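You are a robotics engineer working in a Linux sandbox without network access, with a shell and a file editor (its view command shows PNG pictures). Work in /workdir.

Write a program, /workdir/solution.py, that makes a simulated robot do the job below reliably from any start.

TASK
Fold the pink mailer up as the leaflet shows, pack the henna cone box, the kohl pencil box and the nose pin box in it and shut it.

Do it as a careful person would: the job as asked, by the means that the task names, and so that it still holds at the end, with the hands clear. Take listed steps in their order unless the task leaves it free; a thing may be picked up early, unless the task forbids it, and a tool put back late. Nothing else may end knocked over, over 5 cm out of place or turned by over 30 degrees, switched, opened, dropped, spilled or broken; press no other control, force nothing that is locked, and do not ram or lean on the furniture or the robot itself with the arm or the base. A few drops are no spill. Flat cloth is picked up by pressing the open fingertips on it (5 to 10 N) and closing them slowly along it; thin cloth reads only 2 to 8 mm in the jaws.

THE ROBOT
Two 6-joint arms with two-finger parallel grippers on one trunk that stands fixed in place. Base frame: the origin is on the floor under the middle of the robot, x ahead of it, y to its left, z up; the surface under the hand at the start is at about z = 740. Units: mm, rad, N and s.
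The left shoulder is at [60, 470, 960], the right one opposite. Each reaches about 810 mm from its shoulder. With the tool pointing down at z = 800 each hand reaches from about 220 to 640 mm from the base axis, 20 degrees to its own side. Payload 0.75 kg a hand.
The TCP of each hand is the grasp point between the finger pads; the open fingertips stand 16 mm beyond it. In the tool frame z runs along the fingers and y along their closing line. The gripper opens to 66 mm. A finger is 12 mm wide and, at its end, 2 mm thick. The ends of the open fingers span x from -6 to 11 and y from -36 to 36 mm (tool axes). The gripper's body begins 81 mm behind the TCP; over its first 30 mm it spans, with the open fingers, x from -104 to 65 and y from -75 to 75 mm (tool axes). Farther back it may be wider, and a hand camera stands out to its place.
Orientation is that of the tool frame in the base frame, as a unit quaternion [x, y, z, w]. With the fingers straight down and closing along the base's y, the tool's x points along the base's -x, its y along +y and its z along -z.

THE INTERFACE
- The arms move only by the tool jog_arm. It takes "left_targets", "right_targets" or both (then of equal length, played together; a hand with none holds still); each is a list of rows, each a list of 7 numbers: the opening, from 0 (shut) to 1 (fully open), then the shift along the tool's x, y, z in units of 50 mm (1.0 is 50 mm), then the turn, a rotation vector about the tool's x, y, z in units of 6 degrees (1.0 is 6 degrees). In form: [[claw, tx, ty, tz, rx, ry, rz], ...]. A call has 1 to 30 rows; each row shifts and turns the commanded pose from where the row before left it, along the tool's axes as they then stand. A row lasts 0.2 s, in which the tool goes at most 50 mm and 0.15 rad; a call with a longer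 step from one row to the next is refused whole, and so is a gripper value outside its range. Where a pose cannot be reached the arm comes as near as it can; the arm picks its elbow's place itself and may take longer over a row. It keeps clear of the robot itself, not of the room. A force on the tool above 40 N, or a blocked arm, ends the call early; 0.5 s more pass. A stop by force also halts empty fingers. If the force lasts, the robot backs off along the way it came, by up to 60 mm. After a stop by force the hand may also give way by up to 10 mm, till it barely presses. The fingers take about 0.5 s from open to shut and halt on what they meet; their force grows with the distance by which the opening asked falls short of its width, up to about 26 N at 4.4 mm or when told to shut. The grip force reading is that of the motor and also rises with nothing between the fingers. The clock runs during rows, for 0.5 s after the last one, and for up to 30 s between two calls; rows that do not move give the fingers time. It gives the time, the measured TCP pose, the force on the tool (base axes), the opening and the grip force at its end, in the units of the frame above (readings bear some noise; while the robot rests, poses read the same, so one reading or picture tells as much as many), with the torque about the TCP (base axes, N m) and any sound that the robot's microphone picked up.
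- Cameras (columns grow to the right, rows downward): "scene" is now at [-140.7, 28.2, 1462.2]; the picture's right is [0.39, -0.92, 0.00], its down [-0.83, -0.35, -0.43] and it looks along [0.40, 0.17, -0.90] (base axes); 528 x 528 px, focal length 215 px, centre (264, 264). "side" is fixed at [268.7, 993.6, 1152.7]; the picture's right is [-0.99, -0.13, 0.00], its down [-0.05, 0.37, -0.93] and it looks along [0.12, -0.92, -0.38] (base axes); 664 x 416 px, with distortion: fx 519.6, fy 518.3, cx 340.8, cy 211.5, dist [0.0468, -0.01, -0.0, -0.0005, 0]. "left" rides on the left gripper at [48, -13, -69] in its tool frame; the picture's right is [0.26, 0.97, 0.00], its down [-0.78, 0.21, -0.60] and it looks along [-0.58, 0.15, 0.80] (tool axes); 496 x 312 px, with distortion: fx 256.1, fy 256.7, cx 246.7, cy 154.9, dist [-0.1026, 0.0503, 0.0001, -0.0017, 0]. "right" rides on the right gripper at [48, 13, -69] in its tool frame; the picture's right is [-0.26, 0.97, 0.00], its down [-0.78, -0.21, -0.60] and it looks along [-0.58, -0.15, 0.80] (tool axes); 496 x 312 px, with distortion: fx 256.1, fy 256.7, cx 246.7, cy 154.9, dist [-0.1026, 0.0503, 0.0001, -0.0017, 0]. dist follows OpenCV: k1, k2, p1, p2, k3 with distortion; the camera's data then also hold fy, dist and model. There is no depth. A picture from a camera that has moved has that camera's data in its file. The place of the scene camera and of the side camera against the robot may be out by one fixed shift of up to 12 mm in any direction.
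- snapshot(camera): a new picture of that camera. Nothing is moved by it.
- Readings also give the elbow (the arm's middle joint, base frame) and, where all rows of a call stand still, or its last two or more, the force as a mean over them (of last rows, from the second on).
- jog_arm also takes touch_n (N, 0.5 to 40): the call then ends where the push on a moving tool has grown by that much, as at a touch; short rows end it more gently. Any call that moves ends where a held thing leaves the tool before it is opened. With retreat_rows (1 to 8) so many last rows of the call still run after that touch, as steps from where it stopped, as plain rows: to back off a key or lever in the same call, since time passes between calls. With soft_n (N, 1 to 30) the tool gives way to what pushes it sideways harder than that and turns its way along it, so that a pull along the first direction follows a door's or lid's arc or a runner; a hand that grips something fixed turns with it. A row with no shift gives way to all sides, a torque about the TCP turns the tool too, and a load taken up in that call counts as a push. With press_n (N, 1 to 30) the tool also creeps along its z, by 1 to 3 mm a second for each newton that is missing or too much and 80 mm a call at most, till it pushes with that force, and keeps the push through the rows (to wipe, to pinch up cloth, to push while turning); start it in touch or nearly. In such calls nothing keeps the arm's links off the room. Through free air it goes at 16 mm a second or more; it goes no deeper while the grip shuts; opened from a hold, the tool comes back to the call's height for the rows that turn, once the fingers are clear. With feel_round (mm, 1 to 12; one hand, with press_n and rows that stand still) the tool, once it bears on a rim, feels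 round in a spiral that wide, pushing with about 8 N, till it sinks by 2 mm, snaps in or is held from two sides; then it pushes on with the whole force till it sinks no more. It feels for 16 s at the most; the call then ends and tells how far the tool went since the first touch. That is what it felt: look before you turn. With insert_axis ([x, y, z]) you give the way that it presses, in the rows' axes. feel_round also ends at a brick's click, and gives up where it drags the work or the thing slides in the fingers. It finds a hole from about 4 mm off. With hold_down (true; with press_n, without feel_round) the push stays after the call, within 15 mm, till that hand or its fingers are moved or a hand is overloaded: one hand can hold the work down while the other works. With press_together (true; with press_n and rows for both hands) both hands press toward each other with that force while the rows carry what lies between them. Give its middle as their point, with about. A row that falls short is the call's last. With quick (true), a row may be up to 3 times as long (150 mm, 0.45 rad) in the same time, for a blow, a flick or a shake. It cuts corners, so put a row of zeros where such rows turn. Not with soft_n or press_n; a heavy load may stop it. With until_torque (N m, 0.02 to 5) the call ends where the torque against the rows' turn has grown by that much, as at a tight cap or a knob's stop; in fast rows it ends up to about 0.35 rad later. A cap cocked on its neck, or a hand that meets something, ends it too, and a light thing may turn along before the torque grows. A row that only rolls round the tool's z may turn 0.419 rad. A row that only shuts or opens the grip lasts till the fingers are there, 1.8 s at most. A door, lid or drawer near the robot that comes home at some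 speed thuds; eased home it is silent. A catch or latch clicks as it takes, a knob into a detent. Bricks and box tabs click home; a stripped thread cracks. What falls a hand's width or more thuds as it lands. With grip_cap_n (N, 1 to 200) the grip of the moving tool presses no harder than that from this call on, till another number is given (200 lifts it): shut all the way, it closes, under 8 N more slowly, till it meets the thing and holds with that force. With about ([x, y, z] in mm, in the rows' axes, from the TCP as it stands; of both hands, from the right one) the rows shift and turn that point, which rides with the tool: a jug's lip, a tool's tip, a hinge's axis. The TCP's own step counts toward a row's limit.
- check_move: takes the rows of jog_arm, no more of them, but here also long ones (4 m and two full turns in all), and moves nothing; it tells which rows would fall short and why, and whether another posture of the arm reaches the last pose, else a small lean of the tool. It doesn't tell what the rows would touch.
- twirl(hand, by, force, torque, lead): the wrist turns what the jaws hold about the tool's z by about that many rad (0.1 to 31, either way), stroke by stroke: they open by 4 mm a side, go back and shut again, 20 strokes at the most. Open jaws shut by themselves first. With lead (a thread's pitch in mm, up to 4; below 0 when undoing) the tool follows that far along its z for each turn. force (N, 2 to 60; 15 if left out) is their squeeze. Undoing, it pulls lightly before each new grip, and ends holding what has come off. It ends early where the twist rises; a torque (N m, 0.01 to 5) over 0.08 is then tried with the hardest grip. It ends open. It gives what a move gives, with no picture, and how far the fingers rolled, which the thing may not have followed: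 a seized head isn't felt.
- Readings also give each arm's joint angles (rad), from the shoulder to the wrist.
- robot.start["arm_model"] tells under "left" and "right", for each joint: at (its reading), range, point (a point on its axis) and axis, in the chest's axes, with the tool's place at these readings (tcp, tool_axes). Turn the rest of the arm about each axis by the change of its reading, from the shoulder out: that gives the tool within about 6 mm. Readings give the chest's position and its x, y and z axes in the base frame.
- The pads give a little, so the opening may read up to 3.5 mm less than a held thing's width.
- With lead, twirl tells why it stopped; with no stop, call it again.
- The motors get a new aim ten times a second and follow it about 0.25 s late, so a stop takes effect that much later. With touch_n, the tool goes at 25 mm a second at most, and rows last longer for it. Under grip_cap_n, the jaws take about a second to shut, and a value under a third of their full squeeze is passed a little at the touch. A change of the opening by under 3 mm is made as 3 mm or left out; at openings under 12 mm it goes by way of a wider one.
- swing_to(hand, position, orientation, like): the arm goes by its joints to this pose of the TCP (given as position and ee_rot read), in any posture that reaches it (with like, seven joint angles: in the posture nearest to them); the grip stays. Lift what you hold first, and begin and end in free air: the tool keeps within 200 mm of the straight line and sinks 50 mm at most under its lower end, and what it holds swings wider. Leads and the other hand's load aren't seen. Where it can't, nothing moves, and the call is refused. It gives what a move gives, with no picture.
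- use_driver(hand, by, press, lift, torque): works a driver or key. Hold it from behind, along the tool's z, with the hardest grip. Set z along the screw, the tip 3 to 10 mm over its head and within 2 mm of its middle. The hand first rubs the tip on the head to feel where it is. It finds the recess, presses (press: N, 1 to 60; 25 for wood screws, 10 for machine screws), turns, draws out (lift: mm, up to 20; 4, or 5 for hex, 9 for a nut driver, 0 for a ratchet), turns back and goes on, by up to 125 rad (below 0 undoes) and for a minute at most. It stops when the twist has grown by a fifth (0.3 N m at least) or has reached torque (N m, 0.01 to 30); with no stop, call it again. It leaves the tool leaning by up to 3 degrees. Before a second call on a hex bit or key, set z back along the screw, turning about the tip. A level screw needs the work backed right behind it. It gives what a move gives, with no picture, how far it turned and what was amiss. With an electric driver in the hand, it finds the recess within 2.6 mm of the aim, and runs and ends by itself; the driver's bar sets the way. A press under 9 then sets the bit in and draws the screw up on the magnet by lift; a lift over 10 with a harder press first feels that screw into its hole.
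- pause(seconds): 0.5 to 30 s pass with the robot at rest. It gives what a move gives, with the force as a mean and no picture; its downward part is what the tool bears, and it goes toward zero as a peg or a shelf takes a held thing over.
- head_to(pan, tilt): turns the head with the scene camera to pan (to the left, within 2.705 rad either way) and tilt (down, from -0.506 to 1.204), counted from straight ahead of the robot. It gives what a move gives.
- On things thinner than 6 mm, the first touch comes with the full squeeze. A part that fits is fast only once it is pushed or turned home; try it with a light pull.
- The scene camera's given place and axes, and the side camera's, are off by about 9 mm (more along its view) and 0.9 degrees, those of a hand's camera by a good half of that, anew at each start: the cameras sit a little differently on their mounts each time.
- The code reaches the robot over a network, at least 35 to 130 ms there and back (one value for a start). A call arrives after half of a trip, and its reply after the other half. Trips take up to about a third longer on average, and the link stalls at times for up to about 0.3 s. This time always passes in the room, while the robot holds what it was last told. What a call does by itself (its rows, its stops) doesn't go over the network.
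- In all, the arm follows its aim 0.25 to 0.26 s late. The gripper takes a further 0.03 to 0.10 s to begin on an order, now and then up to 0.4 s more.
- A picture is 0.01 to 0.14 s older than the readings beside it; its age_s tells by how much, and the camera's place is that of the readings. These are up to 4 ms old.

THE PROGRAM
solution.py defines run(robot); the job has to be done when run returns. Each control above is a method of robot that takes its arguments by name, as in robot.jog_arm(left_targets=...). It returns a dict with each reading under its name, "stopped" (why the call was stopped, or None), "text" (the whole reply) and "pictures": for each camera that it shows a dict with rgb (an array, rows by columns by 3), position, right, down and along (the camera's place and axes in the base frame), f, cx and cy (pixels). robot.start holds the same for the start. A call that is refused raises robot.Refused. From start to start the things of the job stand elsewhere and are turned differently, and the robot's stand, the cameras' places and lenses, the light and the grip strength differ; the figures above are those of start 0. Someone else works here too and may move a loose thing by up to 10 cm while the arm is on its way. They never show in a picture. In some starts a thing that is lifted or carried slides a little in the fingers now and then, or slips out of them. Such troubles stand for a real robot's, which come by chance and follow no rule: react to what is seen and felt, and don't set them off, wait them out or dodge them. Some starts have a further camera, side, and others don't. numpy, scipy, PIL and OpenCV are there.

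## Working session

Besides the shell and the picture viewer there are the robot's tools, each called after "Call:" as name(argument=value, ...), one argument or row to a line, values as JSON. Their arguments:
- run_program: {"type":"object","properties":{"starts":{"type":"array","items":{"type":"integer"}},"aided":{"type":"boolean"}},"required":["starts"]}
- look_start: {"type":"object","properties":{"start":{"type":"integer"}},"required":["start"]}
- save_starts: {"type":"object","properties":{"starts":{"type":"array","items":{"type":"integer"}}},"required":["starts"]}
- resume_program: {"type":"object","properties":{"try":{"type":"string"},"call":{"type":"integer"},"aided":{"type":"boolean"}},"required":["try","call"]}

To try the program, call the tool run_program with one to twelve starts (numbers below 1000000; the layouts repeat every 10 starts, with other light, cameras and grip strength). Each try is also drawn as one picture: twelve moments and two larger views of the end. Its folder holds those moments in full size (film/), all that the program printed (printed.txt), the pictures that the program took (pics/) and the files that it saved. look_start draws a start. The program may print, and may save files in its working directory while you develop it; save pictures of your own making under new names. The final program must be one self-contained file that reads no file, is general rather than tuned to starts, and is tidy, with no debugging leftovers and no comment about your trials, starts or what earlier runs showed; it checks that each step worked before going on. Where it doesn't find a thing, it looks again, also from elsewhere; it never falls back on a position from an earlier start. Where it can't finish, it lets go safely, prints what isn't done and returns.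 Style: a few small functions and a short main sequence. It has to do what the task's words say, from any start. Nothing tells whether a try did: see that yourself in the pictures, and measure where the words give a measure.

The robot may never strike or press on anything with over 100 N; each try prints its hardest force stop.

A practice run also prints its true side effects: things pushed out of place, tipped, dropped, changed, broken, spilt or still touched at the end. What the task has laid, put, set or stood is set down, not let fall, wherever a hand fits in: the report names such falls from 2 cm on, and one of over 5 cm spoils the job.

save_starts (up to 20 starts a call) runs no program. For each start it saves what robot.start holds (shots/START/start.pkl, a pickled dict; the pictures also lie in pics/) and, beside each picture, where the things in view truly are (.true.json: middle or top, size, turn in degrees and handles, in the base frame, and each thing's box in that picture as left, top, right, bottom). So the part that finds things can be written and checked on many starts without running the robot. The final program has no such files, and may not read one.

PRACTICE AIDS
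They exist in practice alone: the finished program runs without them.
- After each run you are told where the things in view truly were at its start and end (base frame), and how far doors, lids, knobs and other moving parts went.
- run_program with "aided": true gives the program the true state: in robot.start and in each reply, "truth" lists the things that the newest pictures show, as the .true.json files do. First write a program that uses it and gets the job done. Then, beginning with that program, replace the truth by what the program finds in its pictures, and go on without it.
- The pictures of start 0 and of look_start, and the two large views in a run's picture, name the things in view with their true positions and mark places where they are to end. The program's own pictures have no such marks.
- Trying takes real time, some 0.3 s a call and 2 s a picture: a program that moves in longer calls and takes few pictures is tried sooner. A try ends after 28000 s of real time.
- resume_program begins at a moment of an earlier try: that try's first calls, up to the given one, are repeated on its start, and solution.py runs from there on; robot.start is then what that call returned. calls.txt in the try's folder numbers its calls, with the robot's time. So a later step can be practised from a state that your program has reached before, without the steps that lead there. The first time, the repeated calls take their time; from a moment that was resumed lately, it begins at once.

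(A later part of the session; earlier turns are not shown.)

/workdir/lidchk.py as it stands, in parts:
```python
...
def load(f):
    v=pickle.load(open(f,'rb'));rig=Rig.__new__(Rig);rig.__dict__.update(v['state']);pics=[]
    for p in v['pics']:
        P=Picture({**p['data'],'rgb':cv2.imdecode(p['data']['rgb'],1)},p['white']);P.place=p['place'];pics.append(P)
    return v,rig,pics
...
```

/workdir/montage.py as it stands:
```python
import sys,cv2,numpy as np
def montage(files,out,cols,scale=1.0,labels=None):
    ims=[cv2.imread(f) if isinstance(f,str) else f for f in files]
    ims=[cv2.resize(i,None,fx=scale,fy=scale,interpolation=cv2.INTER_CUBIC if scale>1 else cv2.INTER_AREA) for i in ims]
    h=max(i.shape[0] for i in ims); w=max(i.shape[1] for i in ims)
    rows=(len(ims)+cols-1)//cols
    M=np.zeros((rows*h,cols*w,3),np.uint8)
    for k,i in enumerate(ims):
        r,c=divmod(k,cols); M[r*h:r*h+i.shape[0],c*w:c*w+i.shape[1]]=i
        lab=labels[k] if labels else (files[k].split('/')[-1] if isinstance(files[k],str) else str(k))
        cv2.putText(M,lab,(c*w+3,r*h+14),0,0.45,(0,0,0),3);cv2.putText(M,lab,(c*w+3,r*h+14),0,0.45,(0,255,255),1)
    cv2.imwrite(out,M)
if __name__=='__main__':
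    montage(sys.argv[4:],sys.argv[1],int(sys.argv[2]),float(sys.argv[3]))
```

```bash
cd /workdir && sed -n 420,800p core.py
```

```text
        elif not arm and self.head is not None:
            picture.place = self.head
        self.seen(name, reply, picture)  # dbg
        return picture


def hand(p, point=(0, 0, -1), camera=(-1, 0, 0)):
    """Fingertip frame at p, pointing that way, with the camera towards that side."""
    z = unit(point)
    y = unit(np.cross(z, camera))
    return frame(np.array([np.cross(y, z), y, z]).T, p)


# ---------------------------------------------------------------- pictures

class Picture:
    """A camera's picture, with its colours taken against that of the table."""

    def __init__(self, data, white=None):
        self.data, self.rgb = data, np.float32(data['rgb'])
        self.place = frame(squared([data['right'], data['down'], data['along']]), data['position'])
        self.white = self.table_colour() if white is None else white
        self.light = self.rgb.mean(2)
        self.hsv = cv2.cvtColor(self.rgb / self.white, cv2.COLOR_RGB2HSV)
        self.pink = np.clip(self.rgb / self.white @ np.float32([1, -1.6, 0.6]), 0, 0.4)
        self.lit = np.float32(cv2.blur(self.hsv[..., 2], (5, 5)) > 0.4)
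        dark = cv2.morphologyEx(np.uint8(self.hsv[..., 2] < 0.33), cv2.MORPH_OPEN, np.ones((7, 7), np.uint8))
        self.clear = np.float32(cv2.erode(1 - dark, np.ones((7, 7), np.uint8), borderValue=0))

    def table_colour(self):
        at = self.pixels(list(itertools.product(range(240, 640, 8), range(-480, 480, 8), [TABLE])))
        rgb = np.stack([sample(channel, at) for channel in self.rgb.transpose(2, 0, 1)], 1)
        rgb = rgb[rgb.min(1) > 0.55 * np.maximum(rgb.max(1), np.nanpercentile(rgb, 70))]
        pink = rgb @ (1, -1.6, 0.6) / rgb.sum(1)
        return np.median(rgb[pink < np.percentile(pink, 10) + 0.03], 0)

    def votes(self):
        """1 where the picture shows pink card, -1 where it shows the table, 0 where that cannot be told."""
        hue, saturation, _ = self.hsv.transpose(2, 0, 1)
        card = (self.pink > 0.13) & ((hue > 290) | (hue < 20))
        return self.lit * (np.float32(card) - ((self.pink < 0.11) & (saturation < 0.35)))

    def pixels(self, points, place=None):
        """Where points show in the picture; NaN far out of view."""
        place, d = self.place if place is None else place, self.data
        seen = (np.asarray(points, float) - place[:3, 3]) @ place[:3, :3]
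        xy = seen[..., :2] / np.maximum(seen[..., 2:], 1e-3)
        xy[np.linalg.norm(xy, axis=-1) > 2.2] = np.nan
        x, y, (k1, k2, p1, p2, k3) = xy[..., 0], xy[..., 1], d.get('dist', np.zeros(5))
        r2 = x * x + y * y
        s = 1 + r2 * (k1 + r2 * (k2 + r2 * k3))
        return np.stack([d['f'] * (x * s + 2 * p1 * x * y + p2 * (r2 + 2 * x * x)) + d['cx'],
                         d.get('fy', d['f']) * (y * s + p1 * (r2 + 2 * y * y) + 2 * p2 * x * y) + d['cy']], -1)

    def normals(self, points, along, outward, place=None):
        """Pixels of edge points, and the picture's directions across the edges, outwards."""
        at = self.pixels(points, place)
        tangent = self.pixels(points + 0.5 * along, place) - at
        normal = tangent[:, ::-1] * [1, -1] / (np.linalg.norm(tangent, axis=1, keepdims=True) + 1e-9)
        return at, normal * np.sign(((self.pixels(points + outward, place) - at) * normal).sum(1))[:, None]

    def on_level(self, pixels, z):
        """The points at the height z that show at these pixels."""
        d = self.data
        lens = np.array([[d['f'], 0, d['cx']], [0, d.get('fy', d['f']), d['cy']], [0, 0, 1]])
        rays = cv2.undistortPoints(np.float32(pixels)[:, None], lens, np.array(d.get('dist', [])))[:, 0]
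        rays = np.c_[rays, np.ones(len(rays))] @ self.place[:3, :3].T
        return self.place[:3, 3] + rays * (z - self.place[2, 3]) / np.minimum(rays[:, 2:], -0.05)


def sample(image, pixels):
    at = np.nan_to_num(pixels, nan=-9) - 0.5
    return map_coordinates(image, [at[..., 1], at[..., 0]], order=1, cval=np.nan)


def steps_across(image, at, normal, reach, width, valid=None):
    """Place and size of the largest fall of the image along each normal."""
    t = np.arange(-reach - width, reach + width + 0.01, 0.5)
    line, k = at[:, None] + t[:, None] * normal[:, None], int(4 * width)
    values = sample(image, line)
    if valid is not None:
        values[~(sample(valid, line) > 0.5)] = np.nan
    fall = np.nan_to_num(values[:, :-k] - values[:, k:])
    best, size = fall.argmax(1), fall.max(1)
    weight = np.clip(fall - 0.6 * size[:, None], 0, None) * (np.abs(np.arange(fall.shape[1]) - best[:, None]) <= k)
    shift = (weight * t[k // 2:-k // 2]).sum(1) / (weight.sum(1) + 1e-9)
    return at + shift[:, None] * normal, np.where((best > 0) & (best < fall.shape[1] - 1), size, 0)


def finger_edges(gap):
    """Points, directions and outward sides of the fingers' outline, in the tool frame."""
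    edges = []
    for s in (1, -1):
        for d in np.linspace(3, 38, 12):
            far, near = np.array([-0.358, s * 0.098, -1]), np.array([0.208, s * 0.416, -1])
            edges.append([(-0.88, s * gap / 2, 16) + d * far, far, (-3, 0, 0)])
            edges.append([(8.71, s * (gap / 2 + 2.71), 16) + d * near, near, (0, 3 * s, 0)])
        edges += [[(x, s * gap / 2, 16), (1, 0, 0), (0, 0, 3)] for x in np.linspace(1, 6.7, 6)]
    return np.array(edges, float).transpose(1, 0, 2)


def find_mount(pictures, nominal, gap):
    """The camera's frame on the hand, from the outline of the open fingers."""
    picture, edges = pictures[0], finger_edges(gap)
    dark = -np.max([p.light for p in pictures], axis=0)
    soft = cv2.GaussianBlur(np.clip(dark, -110, -60), (0, 0), 2)
    shifts = np.array(list(itertools.product(np.arange(-15, 15.1, 1.5), repeat=3)))
    at, normal = picture.pixels(edges[0] - shifts[:, None], nominal), picture.normals(*edges, nominal)[1]
    score = np.nansum(sample(soft, at - 4 * normal) - sample(soft, at + 4 * normal), axis=1)
    x = np.r_[shifts[score.argmax()], 0, 0, 0]
    for reach in (8, 4, 2, 2):
        at, normal = picture.normals(*edges, nudge(nominal, x))
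        found, size = steps_across(dark, at, normal, reach, 1.5)
        x = least_squares(lambda x: np.r_[
            ((picture.pixels(edges[0], nudge(nominal, x)) - found) * normal).sum(1)[size > 30] / 0.3,
            x[:3] / 5, x[3:] / 1.2], x, loss='soft_l1').x
    return nudge(nominal, x)


# ---------------------------------------------------------------- the mailer

def mailer_panels():
    """Name: (parent, point on the hinge, axis, outline), on the flat blank with x towards the lid."""
    def both_sides(*half):
        return np.array([(u, -v) for u, v in half] + [*half[::-1]])
    panels = {'base': (None, (0, 0), (1, 0), both_sides((-56.5, 98.3), (56.5, 98.3))),
              'front': ('base', (-56.5, 0), (0, 1), both_sides((-119.6, 94.9), (-56.5, 94.9))),
              'back': ('base', (56.5, 0), (0, -1), both_sides((56.5, 94.9), (119.6, 94.9))),
              'lid': ('back', (119.6, 0), (0, -1), both_sides((119.6, 87.5), (229.2, 87.5))),
              'flap': ('lid', (229.2, 0), (0, -1), both_sides((229.2, 82.3), (269.7, 81.9), (278.9, 75.3),
                                                              (285, 67.6)))}
    ear = np.array([(60, 94.9), (117.7, 94.9), (116, 122.5), (101.9, 147.7), (60, 147.7)])
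    for name, parent, v, outline in (
            ('outer', 'base', 98.3, [(-58.1, 98.3), (58.1, 98.3), (58.1, 161.4), (-58.1, 161.4)]),
            ('top', 'outer', 161.4, [(-55, 161.4), (55, 161.4), (54, 168), (-54, 168)]),
            ('inner', 'top', 168, [(-54, 168), (54, 168), (51, 230.2), (-51, 230.2)]),
            ('front ear', 'front', 94.9, (ear * [-1, 1])[::-1]), ('back ear', 'back', 94.9, ear),
            ('wing', 'lid', 86.9, [(122, 86.9), (222, 86.9), (203.7, 140.6), (170.6, 140.8), (164.6, 138.6),
                                   (143.3, 123.3), (128.2, 106.9)])):
        for s in (1, -1):
            panels[name, s] = (parent if parent in panels else (parent, s), (0, s * v), (s, 0),
                               (np.array(outline) * [1, s])[::s])
    return panels


def rim(outline):
    """Points along a panel's outline, with the edge's direction and its outward side at each."""
    edges = []
    for a, b in zip(outline, np.roll(outline, -1, 0)):
        count, d = int(np.linalg.norm(b - a) / 5) + 1, unit(b - a)
        edges += [[(*(a + (b - a) * (k + 0.5) / count), CARD / 2), (*d, 0), (d[1], -d[0], 0)] for k in range(count)]
    return np.array(edges).transpose(1, 0, 2)


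PANELS = mailer_panels()
HINGES = list(PANELS)[1:]
RIMS = {name: rim(panel[3]) for name, panel in PANELS.items()}


def folded(name, angles):
    """The frame that takes a panel from the flat blank to its place at these hinge angles."""
    parent, pivot, axis, _ = PANELS[name]
    if parent is None:
        return np.eye(4)
    R, pivot = turn((*axis, 0), angles.get(name, 0)), np.array([*pivot, CARD / 2])
    return folded(parent, angles) @ frame(R, pivot - R @ pivot)


def shadow(picture, base, angles):
    """Where the mailer shows in the picture."""
    mask = np.zeros(picture.pink.shape, np.float32)
    for name in PANELS:
        at = picture.pixels(carry(base @ folded(name, angles), RIMS[name][0])) - 0.5
        at = at[~np.isnan(at[:, 0])]
        if len(at) > 2:
            cv2.fillPoly(mask, [np.int32(at * 8)], 1, shift=3)
    return mask


def silhouette(picture, base, angles, reach):
    """Points on the mailer's outline in the picture, the pixels at which they are found, their normals,
    and how the points move with the base's x, y and yaw and with each hinge."""
    frames, parts = {name: base @ folded(name, angles) for name in PANELS}, []
    for name, T in frames.items():
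        points, along, outward = RIMS[name]
        eye = carry(np.linalg.inv(T), picture.place[:3, 3]) - points
        points = carry(T, points + np.outer(((eye * outward).sum(1) < 0) * np.sign(eye[:, 2]), (0, 0, CARD / 2)))
        rates = np.zeros((len(points), 3, 3 + len(HINGES)))
        rates[:, :2, :2], rates[:, :, 2] = np.eye(2), np.cross((0, 0, np.pi / 180), points - base[:3, 3])
        while name != 'base':
            parent, pivot, axis, _ = PANELS[name]
            lever = points - carry(frames[name], (*pivot, CARD / 2))
            rates[:, :, 3 + HINGES.index(name)] = np.cross(frames[name][:3, :2] @ np.radians(axis), lever)
            name = parent
        parts.append((points, along @ T[:3, :3].T, outward @ T[:3, :3].T, rates))
    points, along, outward, rates = map(np.concatenate, zip(*parts))
    (at, normal), mask = picture.normals(points, along, outward), shadow(picture, base, angles)
    found, size = steps_across(picture.pink, at, normal, reach, 1.5, picture.lit)
    good = (size > 0.1) & (sample(mask, at + 2 * normal) + sample(mask, at + 5 * normal) < 0.1)
    good &= (sample(mask, at - 3 * normal) > 0.9) & (sample(picture.pink, found + 3 * normal) < 0.15)
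    good &= sample(picture.clear, found) > 0.5
    return points[good], found[good], normal[good], rates[good]


def misses(picture, points, found, normal, place=None):
    return np.nan_to_num(((picture.pixels(points, place) - found) * normal).sum(1))


def fit_mailer(pictures, base, angles):
    """The base's frame and the hinge angles that fit the mailer's outline in the pictures.

    Hinges expected at 0 or 90 degrees are held there by the table or by other panels; the others spring."""
    x = first = np.array([*base[:2, 3], heading(base), *[angles.get(h, 0) for h in HINGES]])
    firm = np.r_[0.05, 0.05, 0.2, np.where(first[3:] % 90 == 0, 0.7, 0.1)] ** 2
    stops = [SHUT if name == 'lid' else np.inf for name in ('x', 'y', 'yaw', *HINGES)]
    for reach in (18, 12, 8, 5, 3, 3):
        matrix, pull = np.diag(firm), firm * (first - x)
        for picture in pictures:
            coarse = np.linalg.norm(picture.place[:3, 3] - base[:3, 3]) / picture.data['f']
            points, found, normal, rates = silhouette(picture, flat(*x[:3]), dict(zip(HINGES, x[3:])),
                                                      int(reach / coarse) + 2)
            miss = misses(picture, points, found, normal)
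            slope = np.stack([misses(picture, points + step, found, normal) - miss for step in np.eye(3)], 1)
            noise = 0.3 ** 2 + (slope ** 2).sum(1)
            J, weight = np.einsum('ni,nij->nj', slope, rates), 0.2 / (noise + (2.5 * miss / reach) ** 2)
            matrix, pull = matrix + (J.T * weight) @ J, pull - (J.T * weight) @ miss
        x = np.minimum(x + np.linalg.solve(matrix, pull), stops)
    return flat(*x[:3]), dict(zip(HINGES, x[3:]))


def agreement(pictures, base, angles):
    """The area, in square cm, of pink less table in the pictures where the mailer should show."""
    return sum((shadow(p, base, angles) * p.votes()).sum()
               * (np.linalg.norm(p.place[:3, 3] - base[:3, 3]) / p.data['f']) ** 2 for p in pictures) / 100


def spot_mailer(picture, base, angles, yaws):
    """How well and where the mailer best matches a picture of the scene, turned from base by one of the yaws."""
    def grid(xs, ys):
        return np.stack(np.meshgrid(xs, ys, [TABLE + CARD], indexing='ij'), -1)[:, :, 0]
    places, tries = grid(range(100, 800, 4), range(-620, 680, 4)), []
    around = picture.pixels(grid(*(base[:2, 3:] + np.arange(-320, 321, 4))))
    view = np.nan_to_num(sample(picture.votes(), picture.pixels(places)))
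    for yaw in yaws:
        turned = base @ flat(0, 0, yaw, 0)
        shape = np.nan_to_num(sample(shadow(picture, turned, angles), around))
        score = cv2.filter2D(view, -1, shape, borderType=cv2.BORDER_CONSTANT) / shape.sum()
        tries.append((score.max(), frame(turned[:3, :3], places.reshape(-1, 3)[score.argmax()] - (0, 0, CARD))))
    return max(tries, key=lambda found: found[0])


def locate(rig, *other_angles):
    """Look for the mailer, folded as expected or else to the other angles; gives the frame of its base."""
    downward = [arm for arm in rig.arms if (arm.tool(arm.q) @ arm.mount)[2, 2] < -0.1]
    rig.pictures = pictures = [rig.look(arm) for arm in (None, *downward)]
    pinched = any(arm.gap > arm.opening + 1 and arm.tip()[2, 3] < TABLE + 50 for arm in rig.arms)
    tries = []
    for angles in (rig.angles, *other_angles):
        elsewhere = [] if pinched else [spot_mailer(pictures[0], rig.base, angles, range(-36, 37, 4))[1]]
        for base in (rig.base, *elsewhere):
            fit = fit_mailer(pictures, base, angles)
            tries.append((agreement(pictures, *fit) - 8 * bool(tries), fit))
    rig.base, rig.fitted = max(tries, key=lambda fit: fit[0])[1]
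    return rig.base


def measure(rig, hinge):
    """The angle of a hinge in the last pictures, however far it is from the expected one."""
    def score(angle):
        return agreement(rig.pictures, rig.base, {**rig.fitted, hinge: angle}) - 0.08 * abs(angle - rig.fitted[hinge])
    angles = rig.fitted[hinge] + np.arange(-120, 121, 10)
    least, most = (-70, SHUT) if hinge == 'lid' else (-25, 160)
    best = max((rig.fitted[hinge], *angles[(angles > least) & (angles < most)]), key=score)
    if best != rig.fitted[hinge]:
        rig.angles[hinge] = best
        rig.base, rig.fitted = fit_mailer(rig.pictures, rig.base, rig.angles)
    return rig.fitted[hinge]


# ---------------------------------------------------------------- calibration

def fit_camera(picture, blank, reaches, doubt):
    """Move the picture's camera till the flat blank's outline fits; gives the points that do."""
    first, x = picture.place, np.zeros(6)
    for reach in reaches:
        edges = silhouette(picture, blank, {}, reach)[:3]
        x = least_squares(lambda x: np.r_[misses(picture, *edges, nudge(first, x)), x / doubt],
                          x, loss='cauchy', f_scale=reach / 5, max_nfev=15).x
        picture.place = nudge(first, x)
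    return [part[np.abs(misses(picture, *edges)) < 0.7] for part in edges]


def sight(arm, q, picture, blank):
    """The blank's outline in a hand's picture, however far the arm's readings are out."""
    tries = []
    for first in (36, 24, 14):
        picture.place = arm.tool(q) @ arm.mount
        tries.append(fit_camera(picture, blank, (first, 14, 8, 5, 3), 20))
    points, found, normal = max(tries, key=lambda edges: len(edges[0]))
    return arm, q, picture, (carry(np.linalg.inv(blank), points), found, normal)


def calibrate(rig):
    """Fit the joint offsets of both arms to all their sights of the blank; gives its latest frame."""
    def placed(x):
        return [blank @ flat(*own, 0) for (blank, _), own in zip(rig.surveys, x[24:].reshape(-1, 3))]

    def residuals(x):
        own, out = dict(zip(rig.arms, x[:24].reshape(2, 12))), [x[24:] / 20]
        for blank, (_, sights) in zip(placed(x), rig.surveys):
            for arm, q, picture, edges in sights:
                camera = arm.forward(q + own[arm][:6] / 200)[0] @ nudge(arm.mount, own[arm][6:])
                out.append(misses(picture, *edges, np.linalg.inv(blank) @ camera) / 3)
        return np.concatenate(out + [own[arm] / [3, 3, 3, 8, 8, 8, 0.4, 0.4, 0.4, 1, 1, 1] for arm in rig.arms])

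    x = least_squares(residuals, np.zeros(24 + 3 * len(rig.surveys)), loss='soft_l1', f_scale=0.5, max_nfev=30).x
    print('calibrate', x, [len(s[3][0]) for s in rig.surveys[-1][1]], residuals(x).std() * 3)  # dbg
    for arm, own in zip(rig.arms, x[:24].reshape(2, 12)):
        arm.offset, arm.mount = own[:6] / 200, nudge(arm.mount, own[6:])
    return placed(x)[-1]


def parked(arm):
    return hand((330, 15 + arm.side * 270, 960), camera=(-0.3, arm.side, 0))


def park(rig, *arms):
    rig.swing({arm: parked(arm) for arm in arms or rig.arms})


def reachable(arm, tip):
    """The frame, drawn in towards the shoulder as far as is needed."""
    inward = unit([60 - tip[0, 3], 470 * arm.side - tip[1, 3], 0])
    for shift in range(0, 300, 15):
        moved = frame(tip[:3, :3], tip[:3, 3] + shift * inward)
        if arm.solve(moved, arm.goal, anew=True) is not None:
            return moved
    raise Failed('no view of the mailer is within reach')


def tour(rig, arm, blank):
    """Views of the blank from several postures of the arm."""
    s, views = arm.side, [(arm, arm.q, rig.look(arm))]
    for p, point, camera in (((70, 90 * s, 210), (-0.3, -0.2 * s, -1), (-1, 0, 0)),
                             ((-20, 170 * s, 130), (0, -1.0 * s, -1), (-1, 0, 0)),
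                             ((30, 130 * s, 110), (0.4, -0.8 * s, -1), (0, 0, 1)),
                             ((0, 100 * s, 140), (0.4, 0, -1), (-1, 0, 0)),
                             ((20, 120 * s, 110), (0, 0, -1), (-0.3, s, 0))):
        rig.swing({arm: reachable(arm, hand(carry(blank, p), point, camera))})
        views.append((arm, arm.q, rig.look(arm)))
    park(rig, arm)
    if arm.mount is None:
        nominal = np.mean([np.linalg.inv(arm.tool(q)) @ picture.place for _, q, picture in views], 0)
        arm.mount = find_mount([view[2] for view in views], frame(squared(nominal[:3, :3].T), nominal[:3, 3]), JAW)
    return views


def spot_blank(rig):
    """Rough frame of the flat blank, and the picture of the scene that shows it."""
    for aside in (0, 200, 0):
        rig.swing({arm: frame(p=(0, aside * arm.side, 0)) @ parked(arm) for arm in rig.arms})
        picture = rig.look()
        match, blank = spot_mailer(picture, HOME, {}, range(-180, 180, 3))
        if match > 0.45:
            return blank, picture
    raise Failed('the mailer is not to be seen')


def survey(rig):
    """Find the flat blank, and calibrate both arms and all cameras on it."""
    blank = spot_blank(rig)[0]
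    for _ in range(4):
        before, views = blank, [view for arm in rig.arms for view in tour(rig, arm, blank)]
        blank, picture = spot_blank(rig)
        if near(before, blank, 10):
            break
    else:
        raise Failed('the mailer does not lie still')
    rig.surveys.append((blank, [sight(*view, blank) for view in views]))
    rig.base = calibrate(rig)
    fit_camera(picture, rig.base, (8, 4, 3, 3), np.array([9, 9, 9, 3, 3, 3]))
```

```bash
cd /workdir && python - <<'E'
import cv2,glob
from montage import montage
fs=sorted([f for f in glob.glob('runs/094_start80/pics/*_scene.png') if int(f.split('/')[-1].split('_')[0])>=956],key=lambda f:int(f.split('/')[-1].split('_')[0]))
ims=[cv2.imread(f)[170:320,90:330] for f in fs]
montage(ims,'/tmp/a.png',4,1.6,[f.split('/')[-1] for f in fs])
fs=['runs/094_start80/pics/%d_left.png'%k for k in (966,971,983,987,992,1005,1009,1014,1022,1040,1045,1053,1067,1072,1080,1094,1099,1107)]
montage(fs,'/tmp/b.png',4,0.75)
E
```

```text
(no output)
```

View /tmp/a.png

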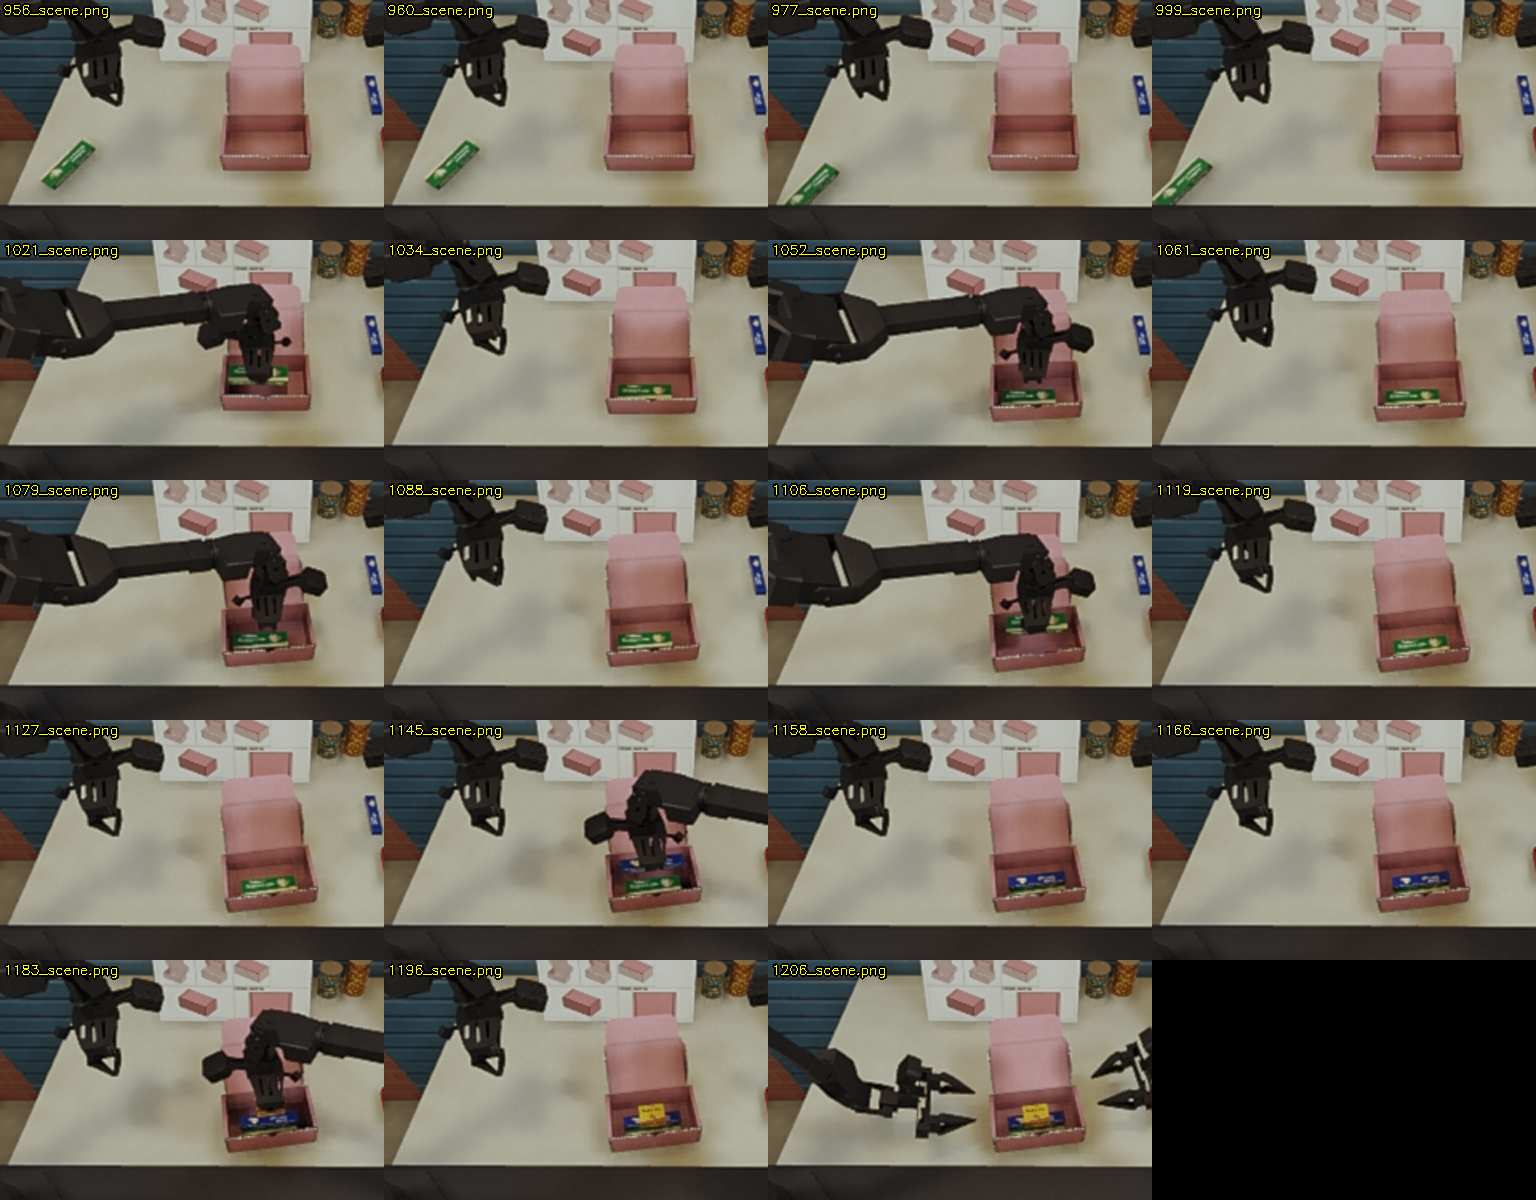

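View /tmp/b.png

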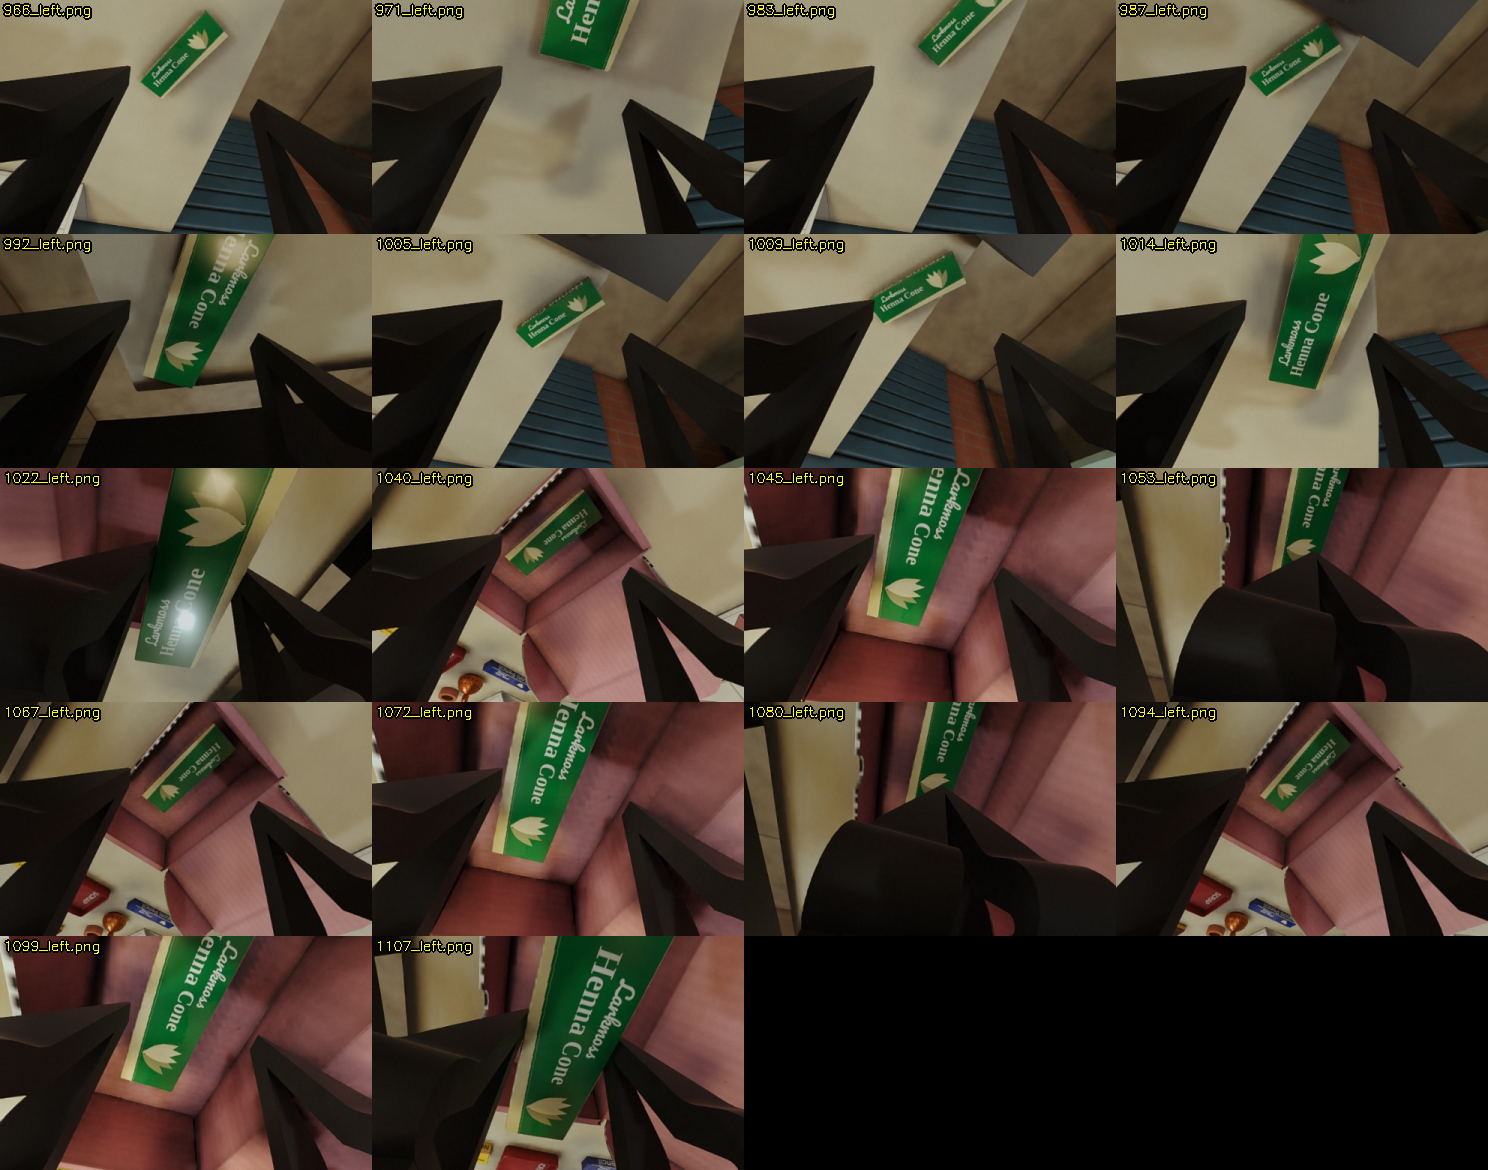

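```bash
cd /workdir && python - <<'E'
import json,numpy as np
np.set_printoptions(precision=3,suppress=True)
for k in (957,961,966,971,978,983,987,992,1000,1005,1009,1014,1022,1035,1053,1062,1080,1089,1107,1120,1128,1146,1159,1197):
    d=json.load(open(f'runs/094_start80/pics/{k}_left.json'))
    print(k,np.round(d['position'],1),np.array(d['along']),np.array(d['right']))
E
cat dev.py | head -120; cat devsol.py; sed -n 800,900p core.py
```

```text
957 [ 305.8  325.1 1046.4] [ 0.325 -0.48  -0.815] [0.861 0.507 0.045]
961 [ 305.5  325.4 1046.6] [ 0.323 -0.479 -0.816] [0.861 0.507 0.044]
966 [232.2 462.4 998.5] [ 0.581  0.175 -0.795] [-0.222  0.974  0.052]
971 [274.2 482.2 858.2] [ 0.562 -0.154 -0.813] [0.301 0.953 0.028]
978 [ 305.9  326.7 1045.4] [ 0.32  -0.469 -0.823] [0.858 0.512 0.042]
983 [227.7 463.8 998. ] [ 0.58   0.181 -0.795] [-0.232  0.971  0.051]
987 [162.3 484.7 998.5] [ 0.54   0.289 -0.79 ] [-0.41   0.91   0.052]
992 [299.6 499.  861.6] [-0.581  0.153 -0.8  ] [-0.211 -0.977 -0.034]
1000 [ 304.2  333.2 1039.9] [ 0.32  -0.462 -0.827] [0.861 0.506 0.051]
1005 [157.2 488.1 993.3] [ 0.545  0.296 -0.784] [-0.388  0.918  0.076]
1009 [183.8 507.5 993.8] [ 0.507  0.371 -0.778] [-0.509  0.857  0.076]
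1014 [225.2 545.3 860.3] [ 0.555 -0.168 -0.815] [0.306 0.952 0.012]
1022 [352.8 -20.9 913.6] [-0.13   0.614 -0.779] [-0.968 -0.248 -0.034]
1035 [ 299.1  327.2 1041.1] [ 0.324 -0.462 -0.826] [0.862 0.504 0.055]
1053 [323.5  65.4 917.5] [ 0.18  -0.532 -0.827] [0.966 0.256 0.046]
1062 [ 300.8  327.6 1042.7] [ 0.311 -0.464 -0.829] [0.862 0.505 0.04 ]
1080 [308.   62.8 918.1] [ 0.204 -0.523 -0.827] [0.953 0.299 0.046]
1089 [ 302.1  329.8 1044.1] [ 0.311 -0.462 -0.831] [0.867 0.496 0.049]
1107 [298.7  62.7 920.3] [ 0.225 -0.522 -0.823] [0.942 0.331 0.047]
1120 [ 302.6  328.8 1044.3] [ 0.316 -0.466 -0.826] [0.866 0.498 0.05 ]
1128 [ 303.5  328.8 1044.8] [ 0.314 -0.461 -0.83 ] [0.863 0.503 0.047]
1146 [ 303.6  329.6 1044.8] [ 0.315 -0.461 -0.83 ] [0.863 0.503 0.047]
1159 [ 303.6  329.6 1044.8] [ 0.315 -0.461 -0.83 ] [0.863 0.503 0.047]
1197 [ 303.6  329.7 1044.8] [ 0.315 -0.461 -0.83 ] [0.863 0.503 0.047]
from core import *
import pickle
np.set_printoptions(precision=1,suppress=True,linewidth=200)
SHORT={'left':'L','right':'R','front':'F','back':'B','ear':'e','wall':'','outer':'o','inner':'i','top':'t','lid':'lid','wing':'w','tuck':'','flap':'flap'}
N=[0]
TN={'front wall':'front','back wall':'back','lid':'lid','lid tuck flap':'flap','tuck flap':'flap'}
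for w,s_ in (('left',1),('right',-1)):
    TN.update({f'{w} outer wall':('outer',s_),f'{w} wall top':('top',s_),f'{w} inner wall':('inner',s_),f'{w} front ear':('front ear',s_),f'{w} back ear':('back ear',s_),f'{w} lid wing':('wing',s_)})
def short(n): return n if isinstance(n,str) else 'LR'[n[1]<0]+''.join(w[0] for w in n[0].split())
def truth(rig,cams=('side',),tag=None,known={}):
    T=dict(known)
    for c in cams:
        r=rig.robot.snapshot(camera=c)
        for t in r.get('truth',[]): T[t['name']]=t
        if tag and c==cams[0]: N[0]+=1;cv2.imwrite(f's{N[0]:03d}_{tag}_{c}.jpg',r['pictures'][c]['rgb'][:,:,::-1])
    A={TN[n[12:]]:t['now'] for n,t in T.items() if 'now' in t and n.startswith('pink')}
    P,Q=[],[]
    for n,t in T.items():
        if 'now' in t and n.startswith('pink'):
            k=TN[n[12:]];par,piv,ax,out=PANELS[k]
            if par=='base': P.append((*piv,1.5));Q.append(t['pivot'])
    m=T.get('pink mailer');B=None
    if m: P.append((0,0,1.5));Q.append(m['centre'])
    for n,t in T.items():
        if 'now' in t and n.startswith('pink'):
            k=TN[n[12:]];par,piv,ax,out=PANELS[k]
            if par!='base' and par in A and (PANELS[par][0]=='base' or PANELS[par][0] in A):
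                pv={'wing':(172.5,piv[1]),'front ear':(-88.7,piv[1]),'back ear':(88.7,piv[1])}.get(k[0],piv)
                if k[0] not in ('wing','front ear','back ear'): P.append(carry(folded(par,A),(*pv,1.5)));Q.append(t['pivot'])
    if len(P)>=2 or m:
        P=np.array(P);Q=np.array(Q);f=least_squares(lambda x:np.r_[(carry(flat(*x),P)-Q)[:,:2].ravel(),(x[2]-m['yaw']-90) if m else 0],[*Q.mean(0)[:2],0]);B=flat(*f.x)
    rig.A,rig.T=A,T
    return B,A
def fmt(A,names=None): return ' '.join(f'{short(k)}={v:.0f}' for k,v in A.items() if (abs(v)>=0.6 if names is None else short(k) in names.split()))
def pose(B): return None if B is None else np.array([*B[:2,3],np.degrees(np.arctan2(B[1,0],B[0,0]))])

def cam(rig): return 'side' if 'side' in rig.robot.start['pictures'] else 'scene'
def peek(rig,tag,names=None):
    B,A=truth(rig,(cam(rig),),tag.replace(' ','_'));print(f'[{N[0]}]',tag,pose(B),fmt(A,names) if names else news(rig,A),'F',*[a.force.round().astype(int) for a in rig.arms],'gap',*[round(a.gap) for a in rig.arms]);return B
Rig.peek=peek
LAST={}
def news(rig,A):
    out={k:v for k,v in A.items() if abs(v-LAST.get(k,0))>=2};LAST.update(out);return ' '.join(f'{short(k)}={v:.0f}' for k,v in out.items())
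K=[0];SEEN={};ERR=[]
def seen(rig,name,reply,picture):
    for t in reply.get('truth',[]): SEEN[t['name']]=t
Rig.seen=seen
def box(rig,name,T):
    t=SEEN.get(name)
    print('box',name[:5],pose(T),*(('err',pose(T)[:2]-t['centre'][:2],round((pose(T)[2]-t['yaw']+90)%180-90),'tilt',t['tilt']) if t else ()))
Rig.box=box
def where(): return '.'.join(f.name for f in traceback.extract_stack() if f.filename.endswith('job.py') and f.name not in ('run','achieve'))
def state(rig): return {**{k:v for k,v in rig.__dict__.items() if k not in ('robot','reply','pictures')},'surveys':[0]*len(rig.surveys)}
def record(rig,B,A):
    K[0]+=1
    pickle.dump(dict(tag=where(),B=B,A=A,fit=(rig.base,rig.fitted),prior=dict(rig.angles),pics=[dict(data={**p.data,'rgb':cv2.imencode('.png',p.data['rgb'])[1]},place=p.place,white=p.white) for p in rig.pictures],
        arms=[dict(tip=a.tip(),gap=a.gap,force=a.force,q=a.q) for a in rig.arms],clock=rig.reply['clock'],state=state(rig)),open(f'view{K[0]:03d}.pkl','wb'))
import builtins
real=builtins.print
def watch():
    import core,boxes,job,dev
    def to_file(*a):
        real(*a,file=open('log.txt','a'))
        if str(a[0]).startswith(('Stopped','The mailer')): real(*a)
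    for m in (core,boxes,job,dev): m.print=to_file
    def locate(rig,*o):
        SEEN.clear();before=rig.base;B=core.locate(rig,*o);T,A=truth(rig,(),known=SEEN);SEEN.clear();record(rig,T,A)
        if T is not None:
            ERR.append(pose(B)-pose(T));d=ERR[-1]-np.median(ERR[-9:],0)
            if np.abs(d).max()>2.5: print('LOC',K[0],where(),d)
        elif not near(before,B,8): print('JUMP',K[0],where(),pose(before),pose(B))
        return B
    def measure(rig,h):
        a=core.measure(rig,h);t=rig.A.get(h);print('meas',K[0],short(h),round(a),t);return a
    job.locate,job.measure=locate,measure
    jog=Rig.jog
    def traced(rig,rows,**o):
        r=jog(rig,rows,**o);t=rig.reply['text'];I=np.linalg.inv(rig.base)
        st=[f for f in traceback.extract_stack() if f.filename.endswith('job.py') and f.name not in ('run','achieve')]
        real(f"{rig.reply['clock']:.1f}",'.'.join(f.name for f in st[-2:])+(f':{st[-1].lineno}' if st else ''),''.join(a.name[0] for a in rows),
             *[' '.join(f'{x:.0f}' for x in carry(I,a.tip()[:3,3]))+' F'+','.join(f'{x:.0f}' for x in a.force)+f' g{a.gap:.0f} |' for a in rig.arms],
             'STOP '+r[:70] if r else '','CLICK' if 'click' in t else '',t[t.index('out of reach')-12:][:190] if 'out of reach' in t else '',file=open('trace.txt','a'))
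        return r
    Rig.jog=traced
def mark(rig,tag):
    rig.peek('== '+tag);print('   at',pose(rig.base),'err',np.median(ERR[-9:],0) if ERR else '','t',round(rig.reply['clock']))
    c=rig.robot.pause(seconds=0.5)['clock']
    pickle.dump((c,state(rig)),open(f'state_{tag}.pkl','wb'))
Rig.mark=mark
def resume(robot,run,tag):
    import glob
    rig=Rig.__new__(Rig);rig.robot=robot;rig.__dict__.update(pickle.load(open(glob.glob(f'/workdir/runs/{run}*')[0]+f'/state_{tag}.pkl','rb'))[1]);return rig
import sys; sys.path.insert(0,'/workdir')
import dev, job
def run(robot):
    dev.watch(); job.run(robot)
    fit_camera(picture, rig.base, (8, 4, 3, 3), np.array([9, 9, 9, 3, 3, 3]))
    rig.head = picture.place


def get_ready(rig):
    for arm in rig.arms:
        rig.jump(arm, parked(arm))
    rig.robot.head_to(pan=0.0, tilt=1.0)
    survey(rig)
```

View /workdir/runs/094_start87/film.png

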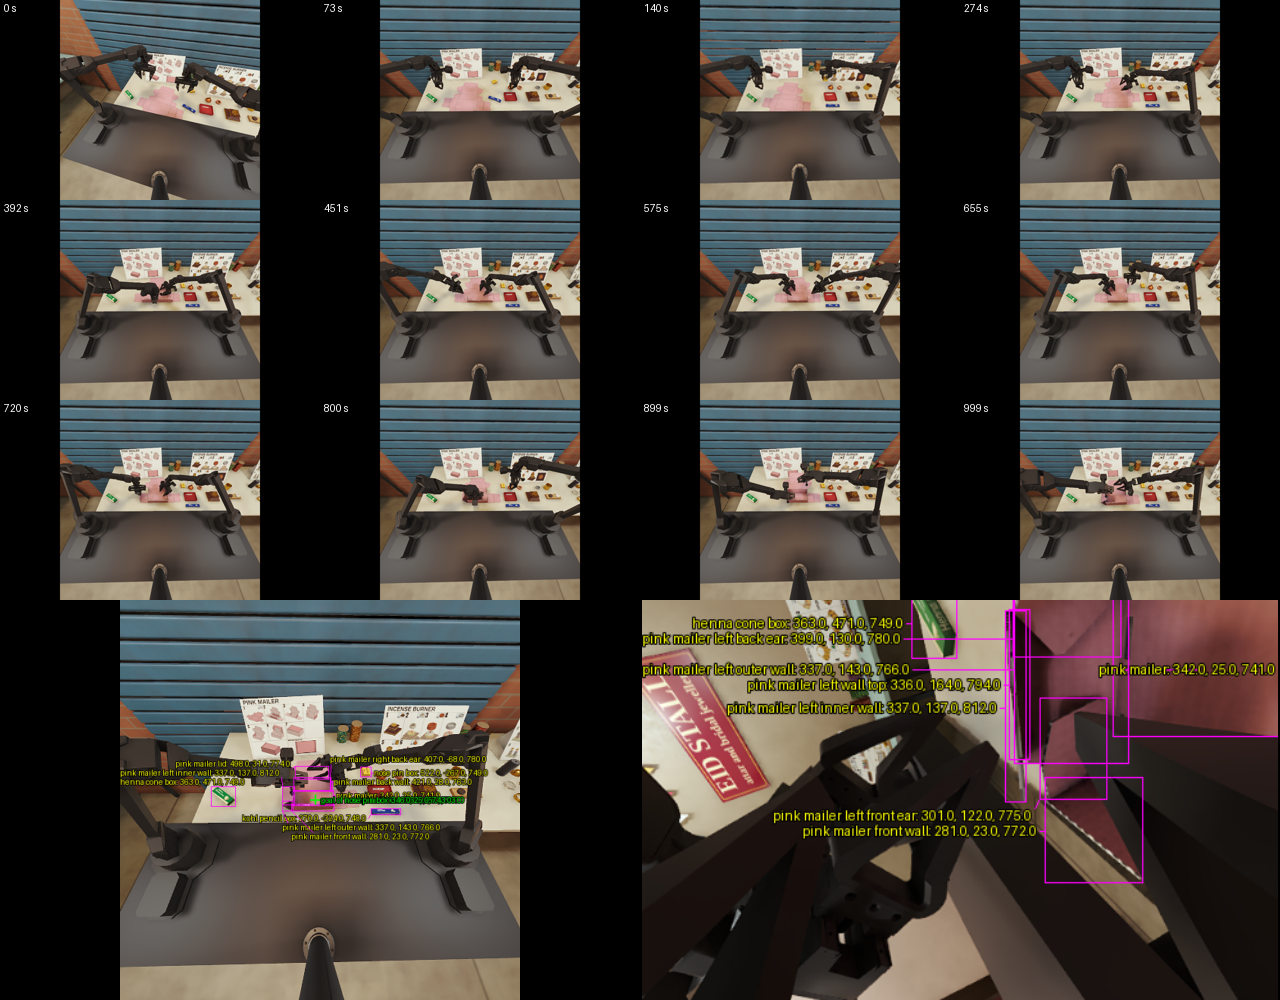

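```bash
cd /workdir && python - <<'E'
import cv2,glob
from montage import montage
n=lambda f:int(f.split('/')[-1].split('_')[0])
fs=sorted(glob.glob('runs/094_start87/pics/*.png'),key=n)[-15:]
ims=[cv2.resize(cv2.imread(f)[180:305,170:368],None,fx=2.5,fy=2.5,interpolation=cv2.INTER_CUBIC) if 'scene' in f else cv2.imread(f) for f in fs]
montage(ims,'/tmp/a.png',3,1,[f.split('/')[-1] for f in fs])
E
awk '$2>815' runs/094_start87/calls.txt | awk '{printf "%s:%s:%s ", $1,$2,substr($4,1,1)}' ; grep -v -E "jog_arm$|snapshot$|pause$" runs/094_start87/calls.txt | tail
```

```text
510:815.4:j 511:816.3:j 512:817.6:j 513:821.2:j 514:824.4:j 515:825.5:j 516:826.7:j 517:832.1:j 518:834.8:j 519:836.7:j 520:838.1:j 521:838.1:s 522:838.2:s 523:838.3:s 524:839.7:j 525:844.1:j 526:845.1:j 527:846.6:j 528:848.0:j 529:849.6:j 530:851.2:j 531:852.4:j 532:853.6:j 533:854.5:j 534:855.6:j 535:856.6:j 536:858.3:j 537:859.3:j 538:860.3:j 539:861.6:j 540:863.1:j 541:864.9:j 542:865.9:j 543:867.5:j 544:869.2:j 545:870.2:j 546:871.7:j 547:873.3:j 548:875.1:j 549:876.5:j 550:878.8:j 551:878.9:s 552:879.0:s 553:879.0:s 554:880.2:j 555:885.8:j 556:891.2:j 557:895.7:p 558:899.3:j 559:899.4:s 560:899.5:s 561:899.5:s 562:900.8:j 563:903.4:j 564:910.0:j 565:914.2:j 566:917.5:j 567:918.3:j 568:919.1:j 569:921.1:j 570:922.0:j 571:925.2:j 572:926.6:j 573:927.8:j 574:929.0:j 575:934.5:j 576:936.0:j 577:938.2:j 578:939.2:j 579:939.3:s 580:939.4:s 581:939.5:s 582:940.5:j 583:941.3:j 584:942.0:j 585:945.4:j 586:946.2:j 587:947.0:j 588:949.0:j 589:949.9:j 590:953.1:j 591:954.5:j 592:955.9:j 593:957.0:j 594:958.5:j 595:960.3:j 596:962.1:j 597:964.4:j 598:965.3:j 599:965.4:s 600:965.5:s 601:965.6:s 602:966.6:j 603:967.4:j 604:968.1:j 605:971.5:j 606:973.1:j 607:974.1:j 608:977.3:j 609:978.7:j 610:980.0:j 611:981.2:j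 612:982.2:j 613:983.2:j 614:984.1:j 615:985.9:j 616:987.9:j 617:990.1:j 618:991.6:j 619:991.6:s 620:991.7:s 621:991.8:s 622:993.6:j 623:996.7:j 624:998.3:j 625:999.0:j 1 1.8 s swing_to
2 3.7 s swing_to
3 4.9 s head_to
```

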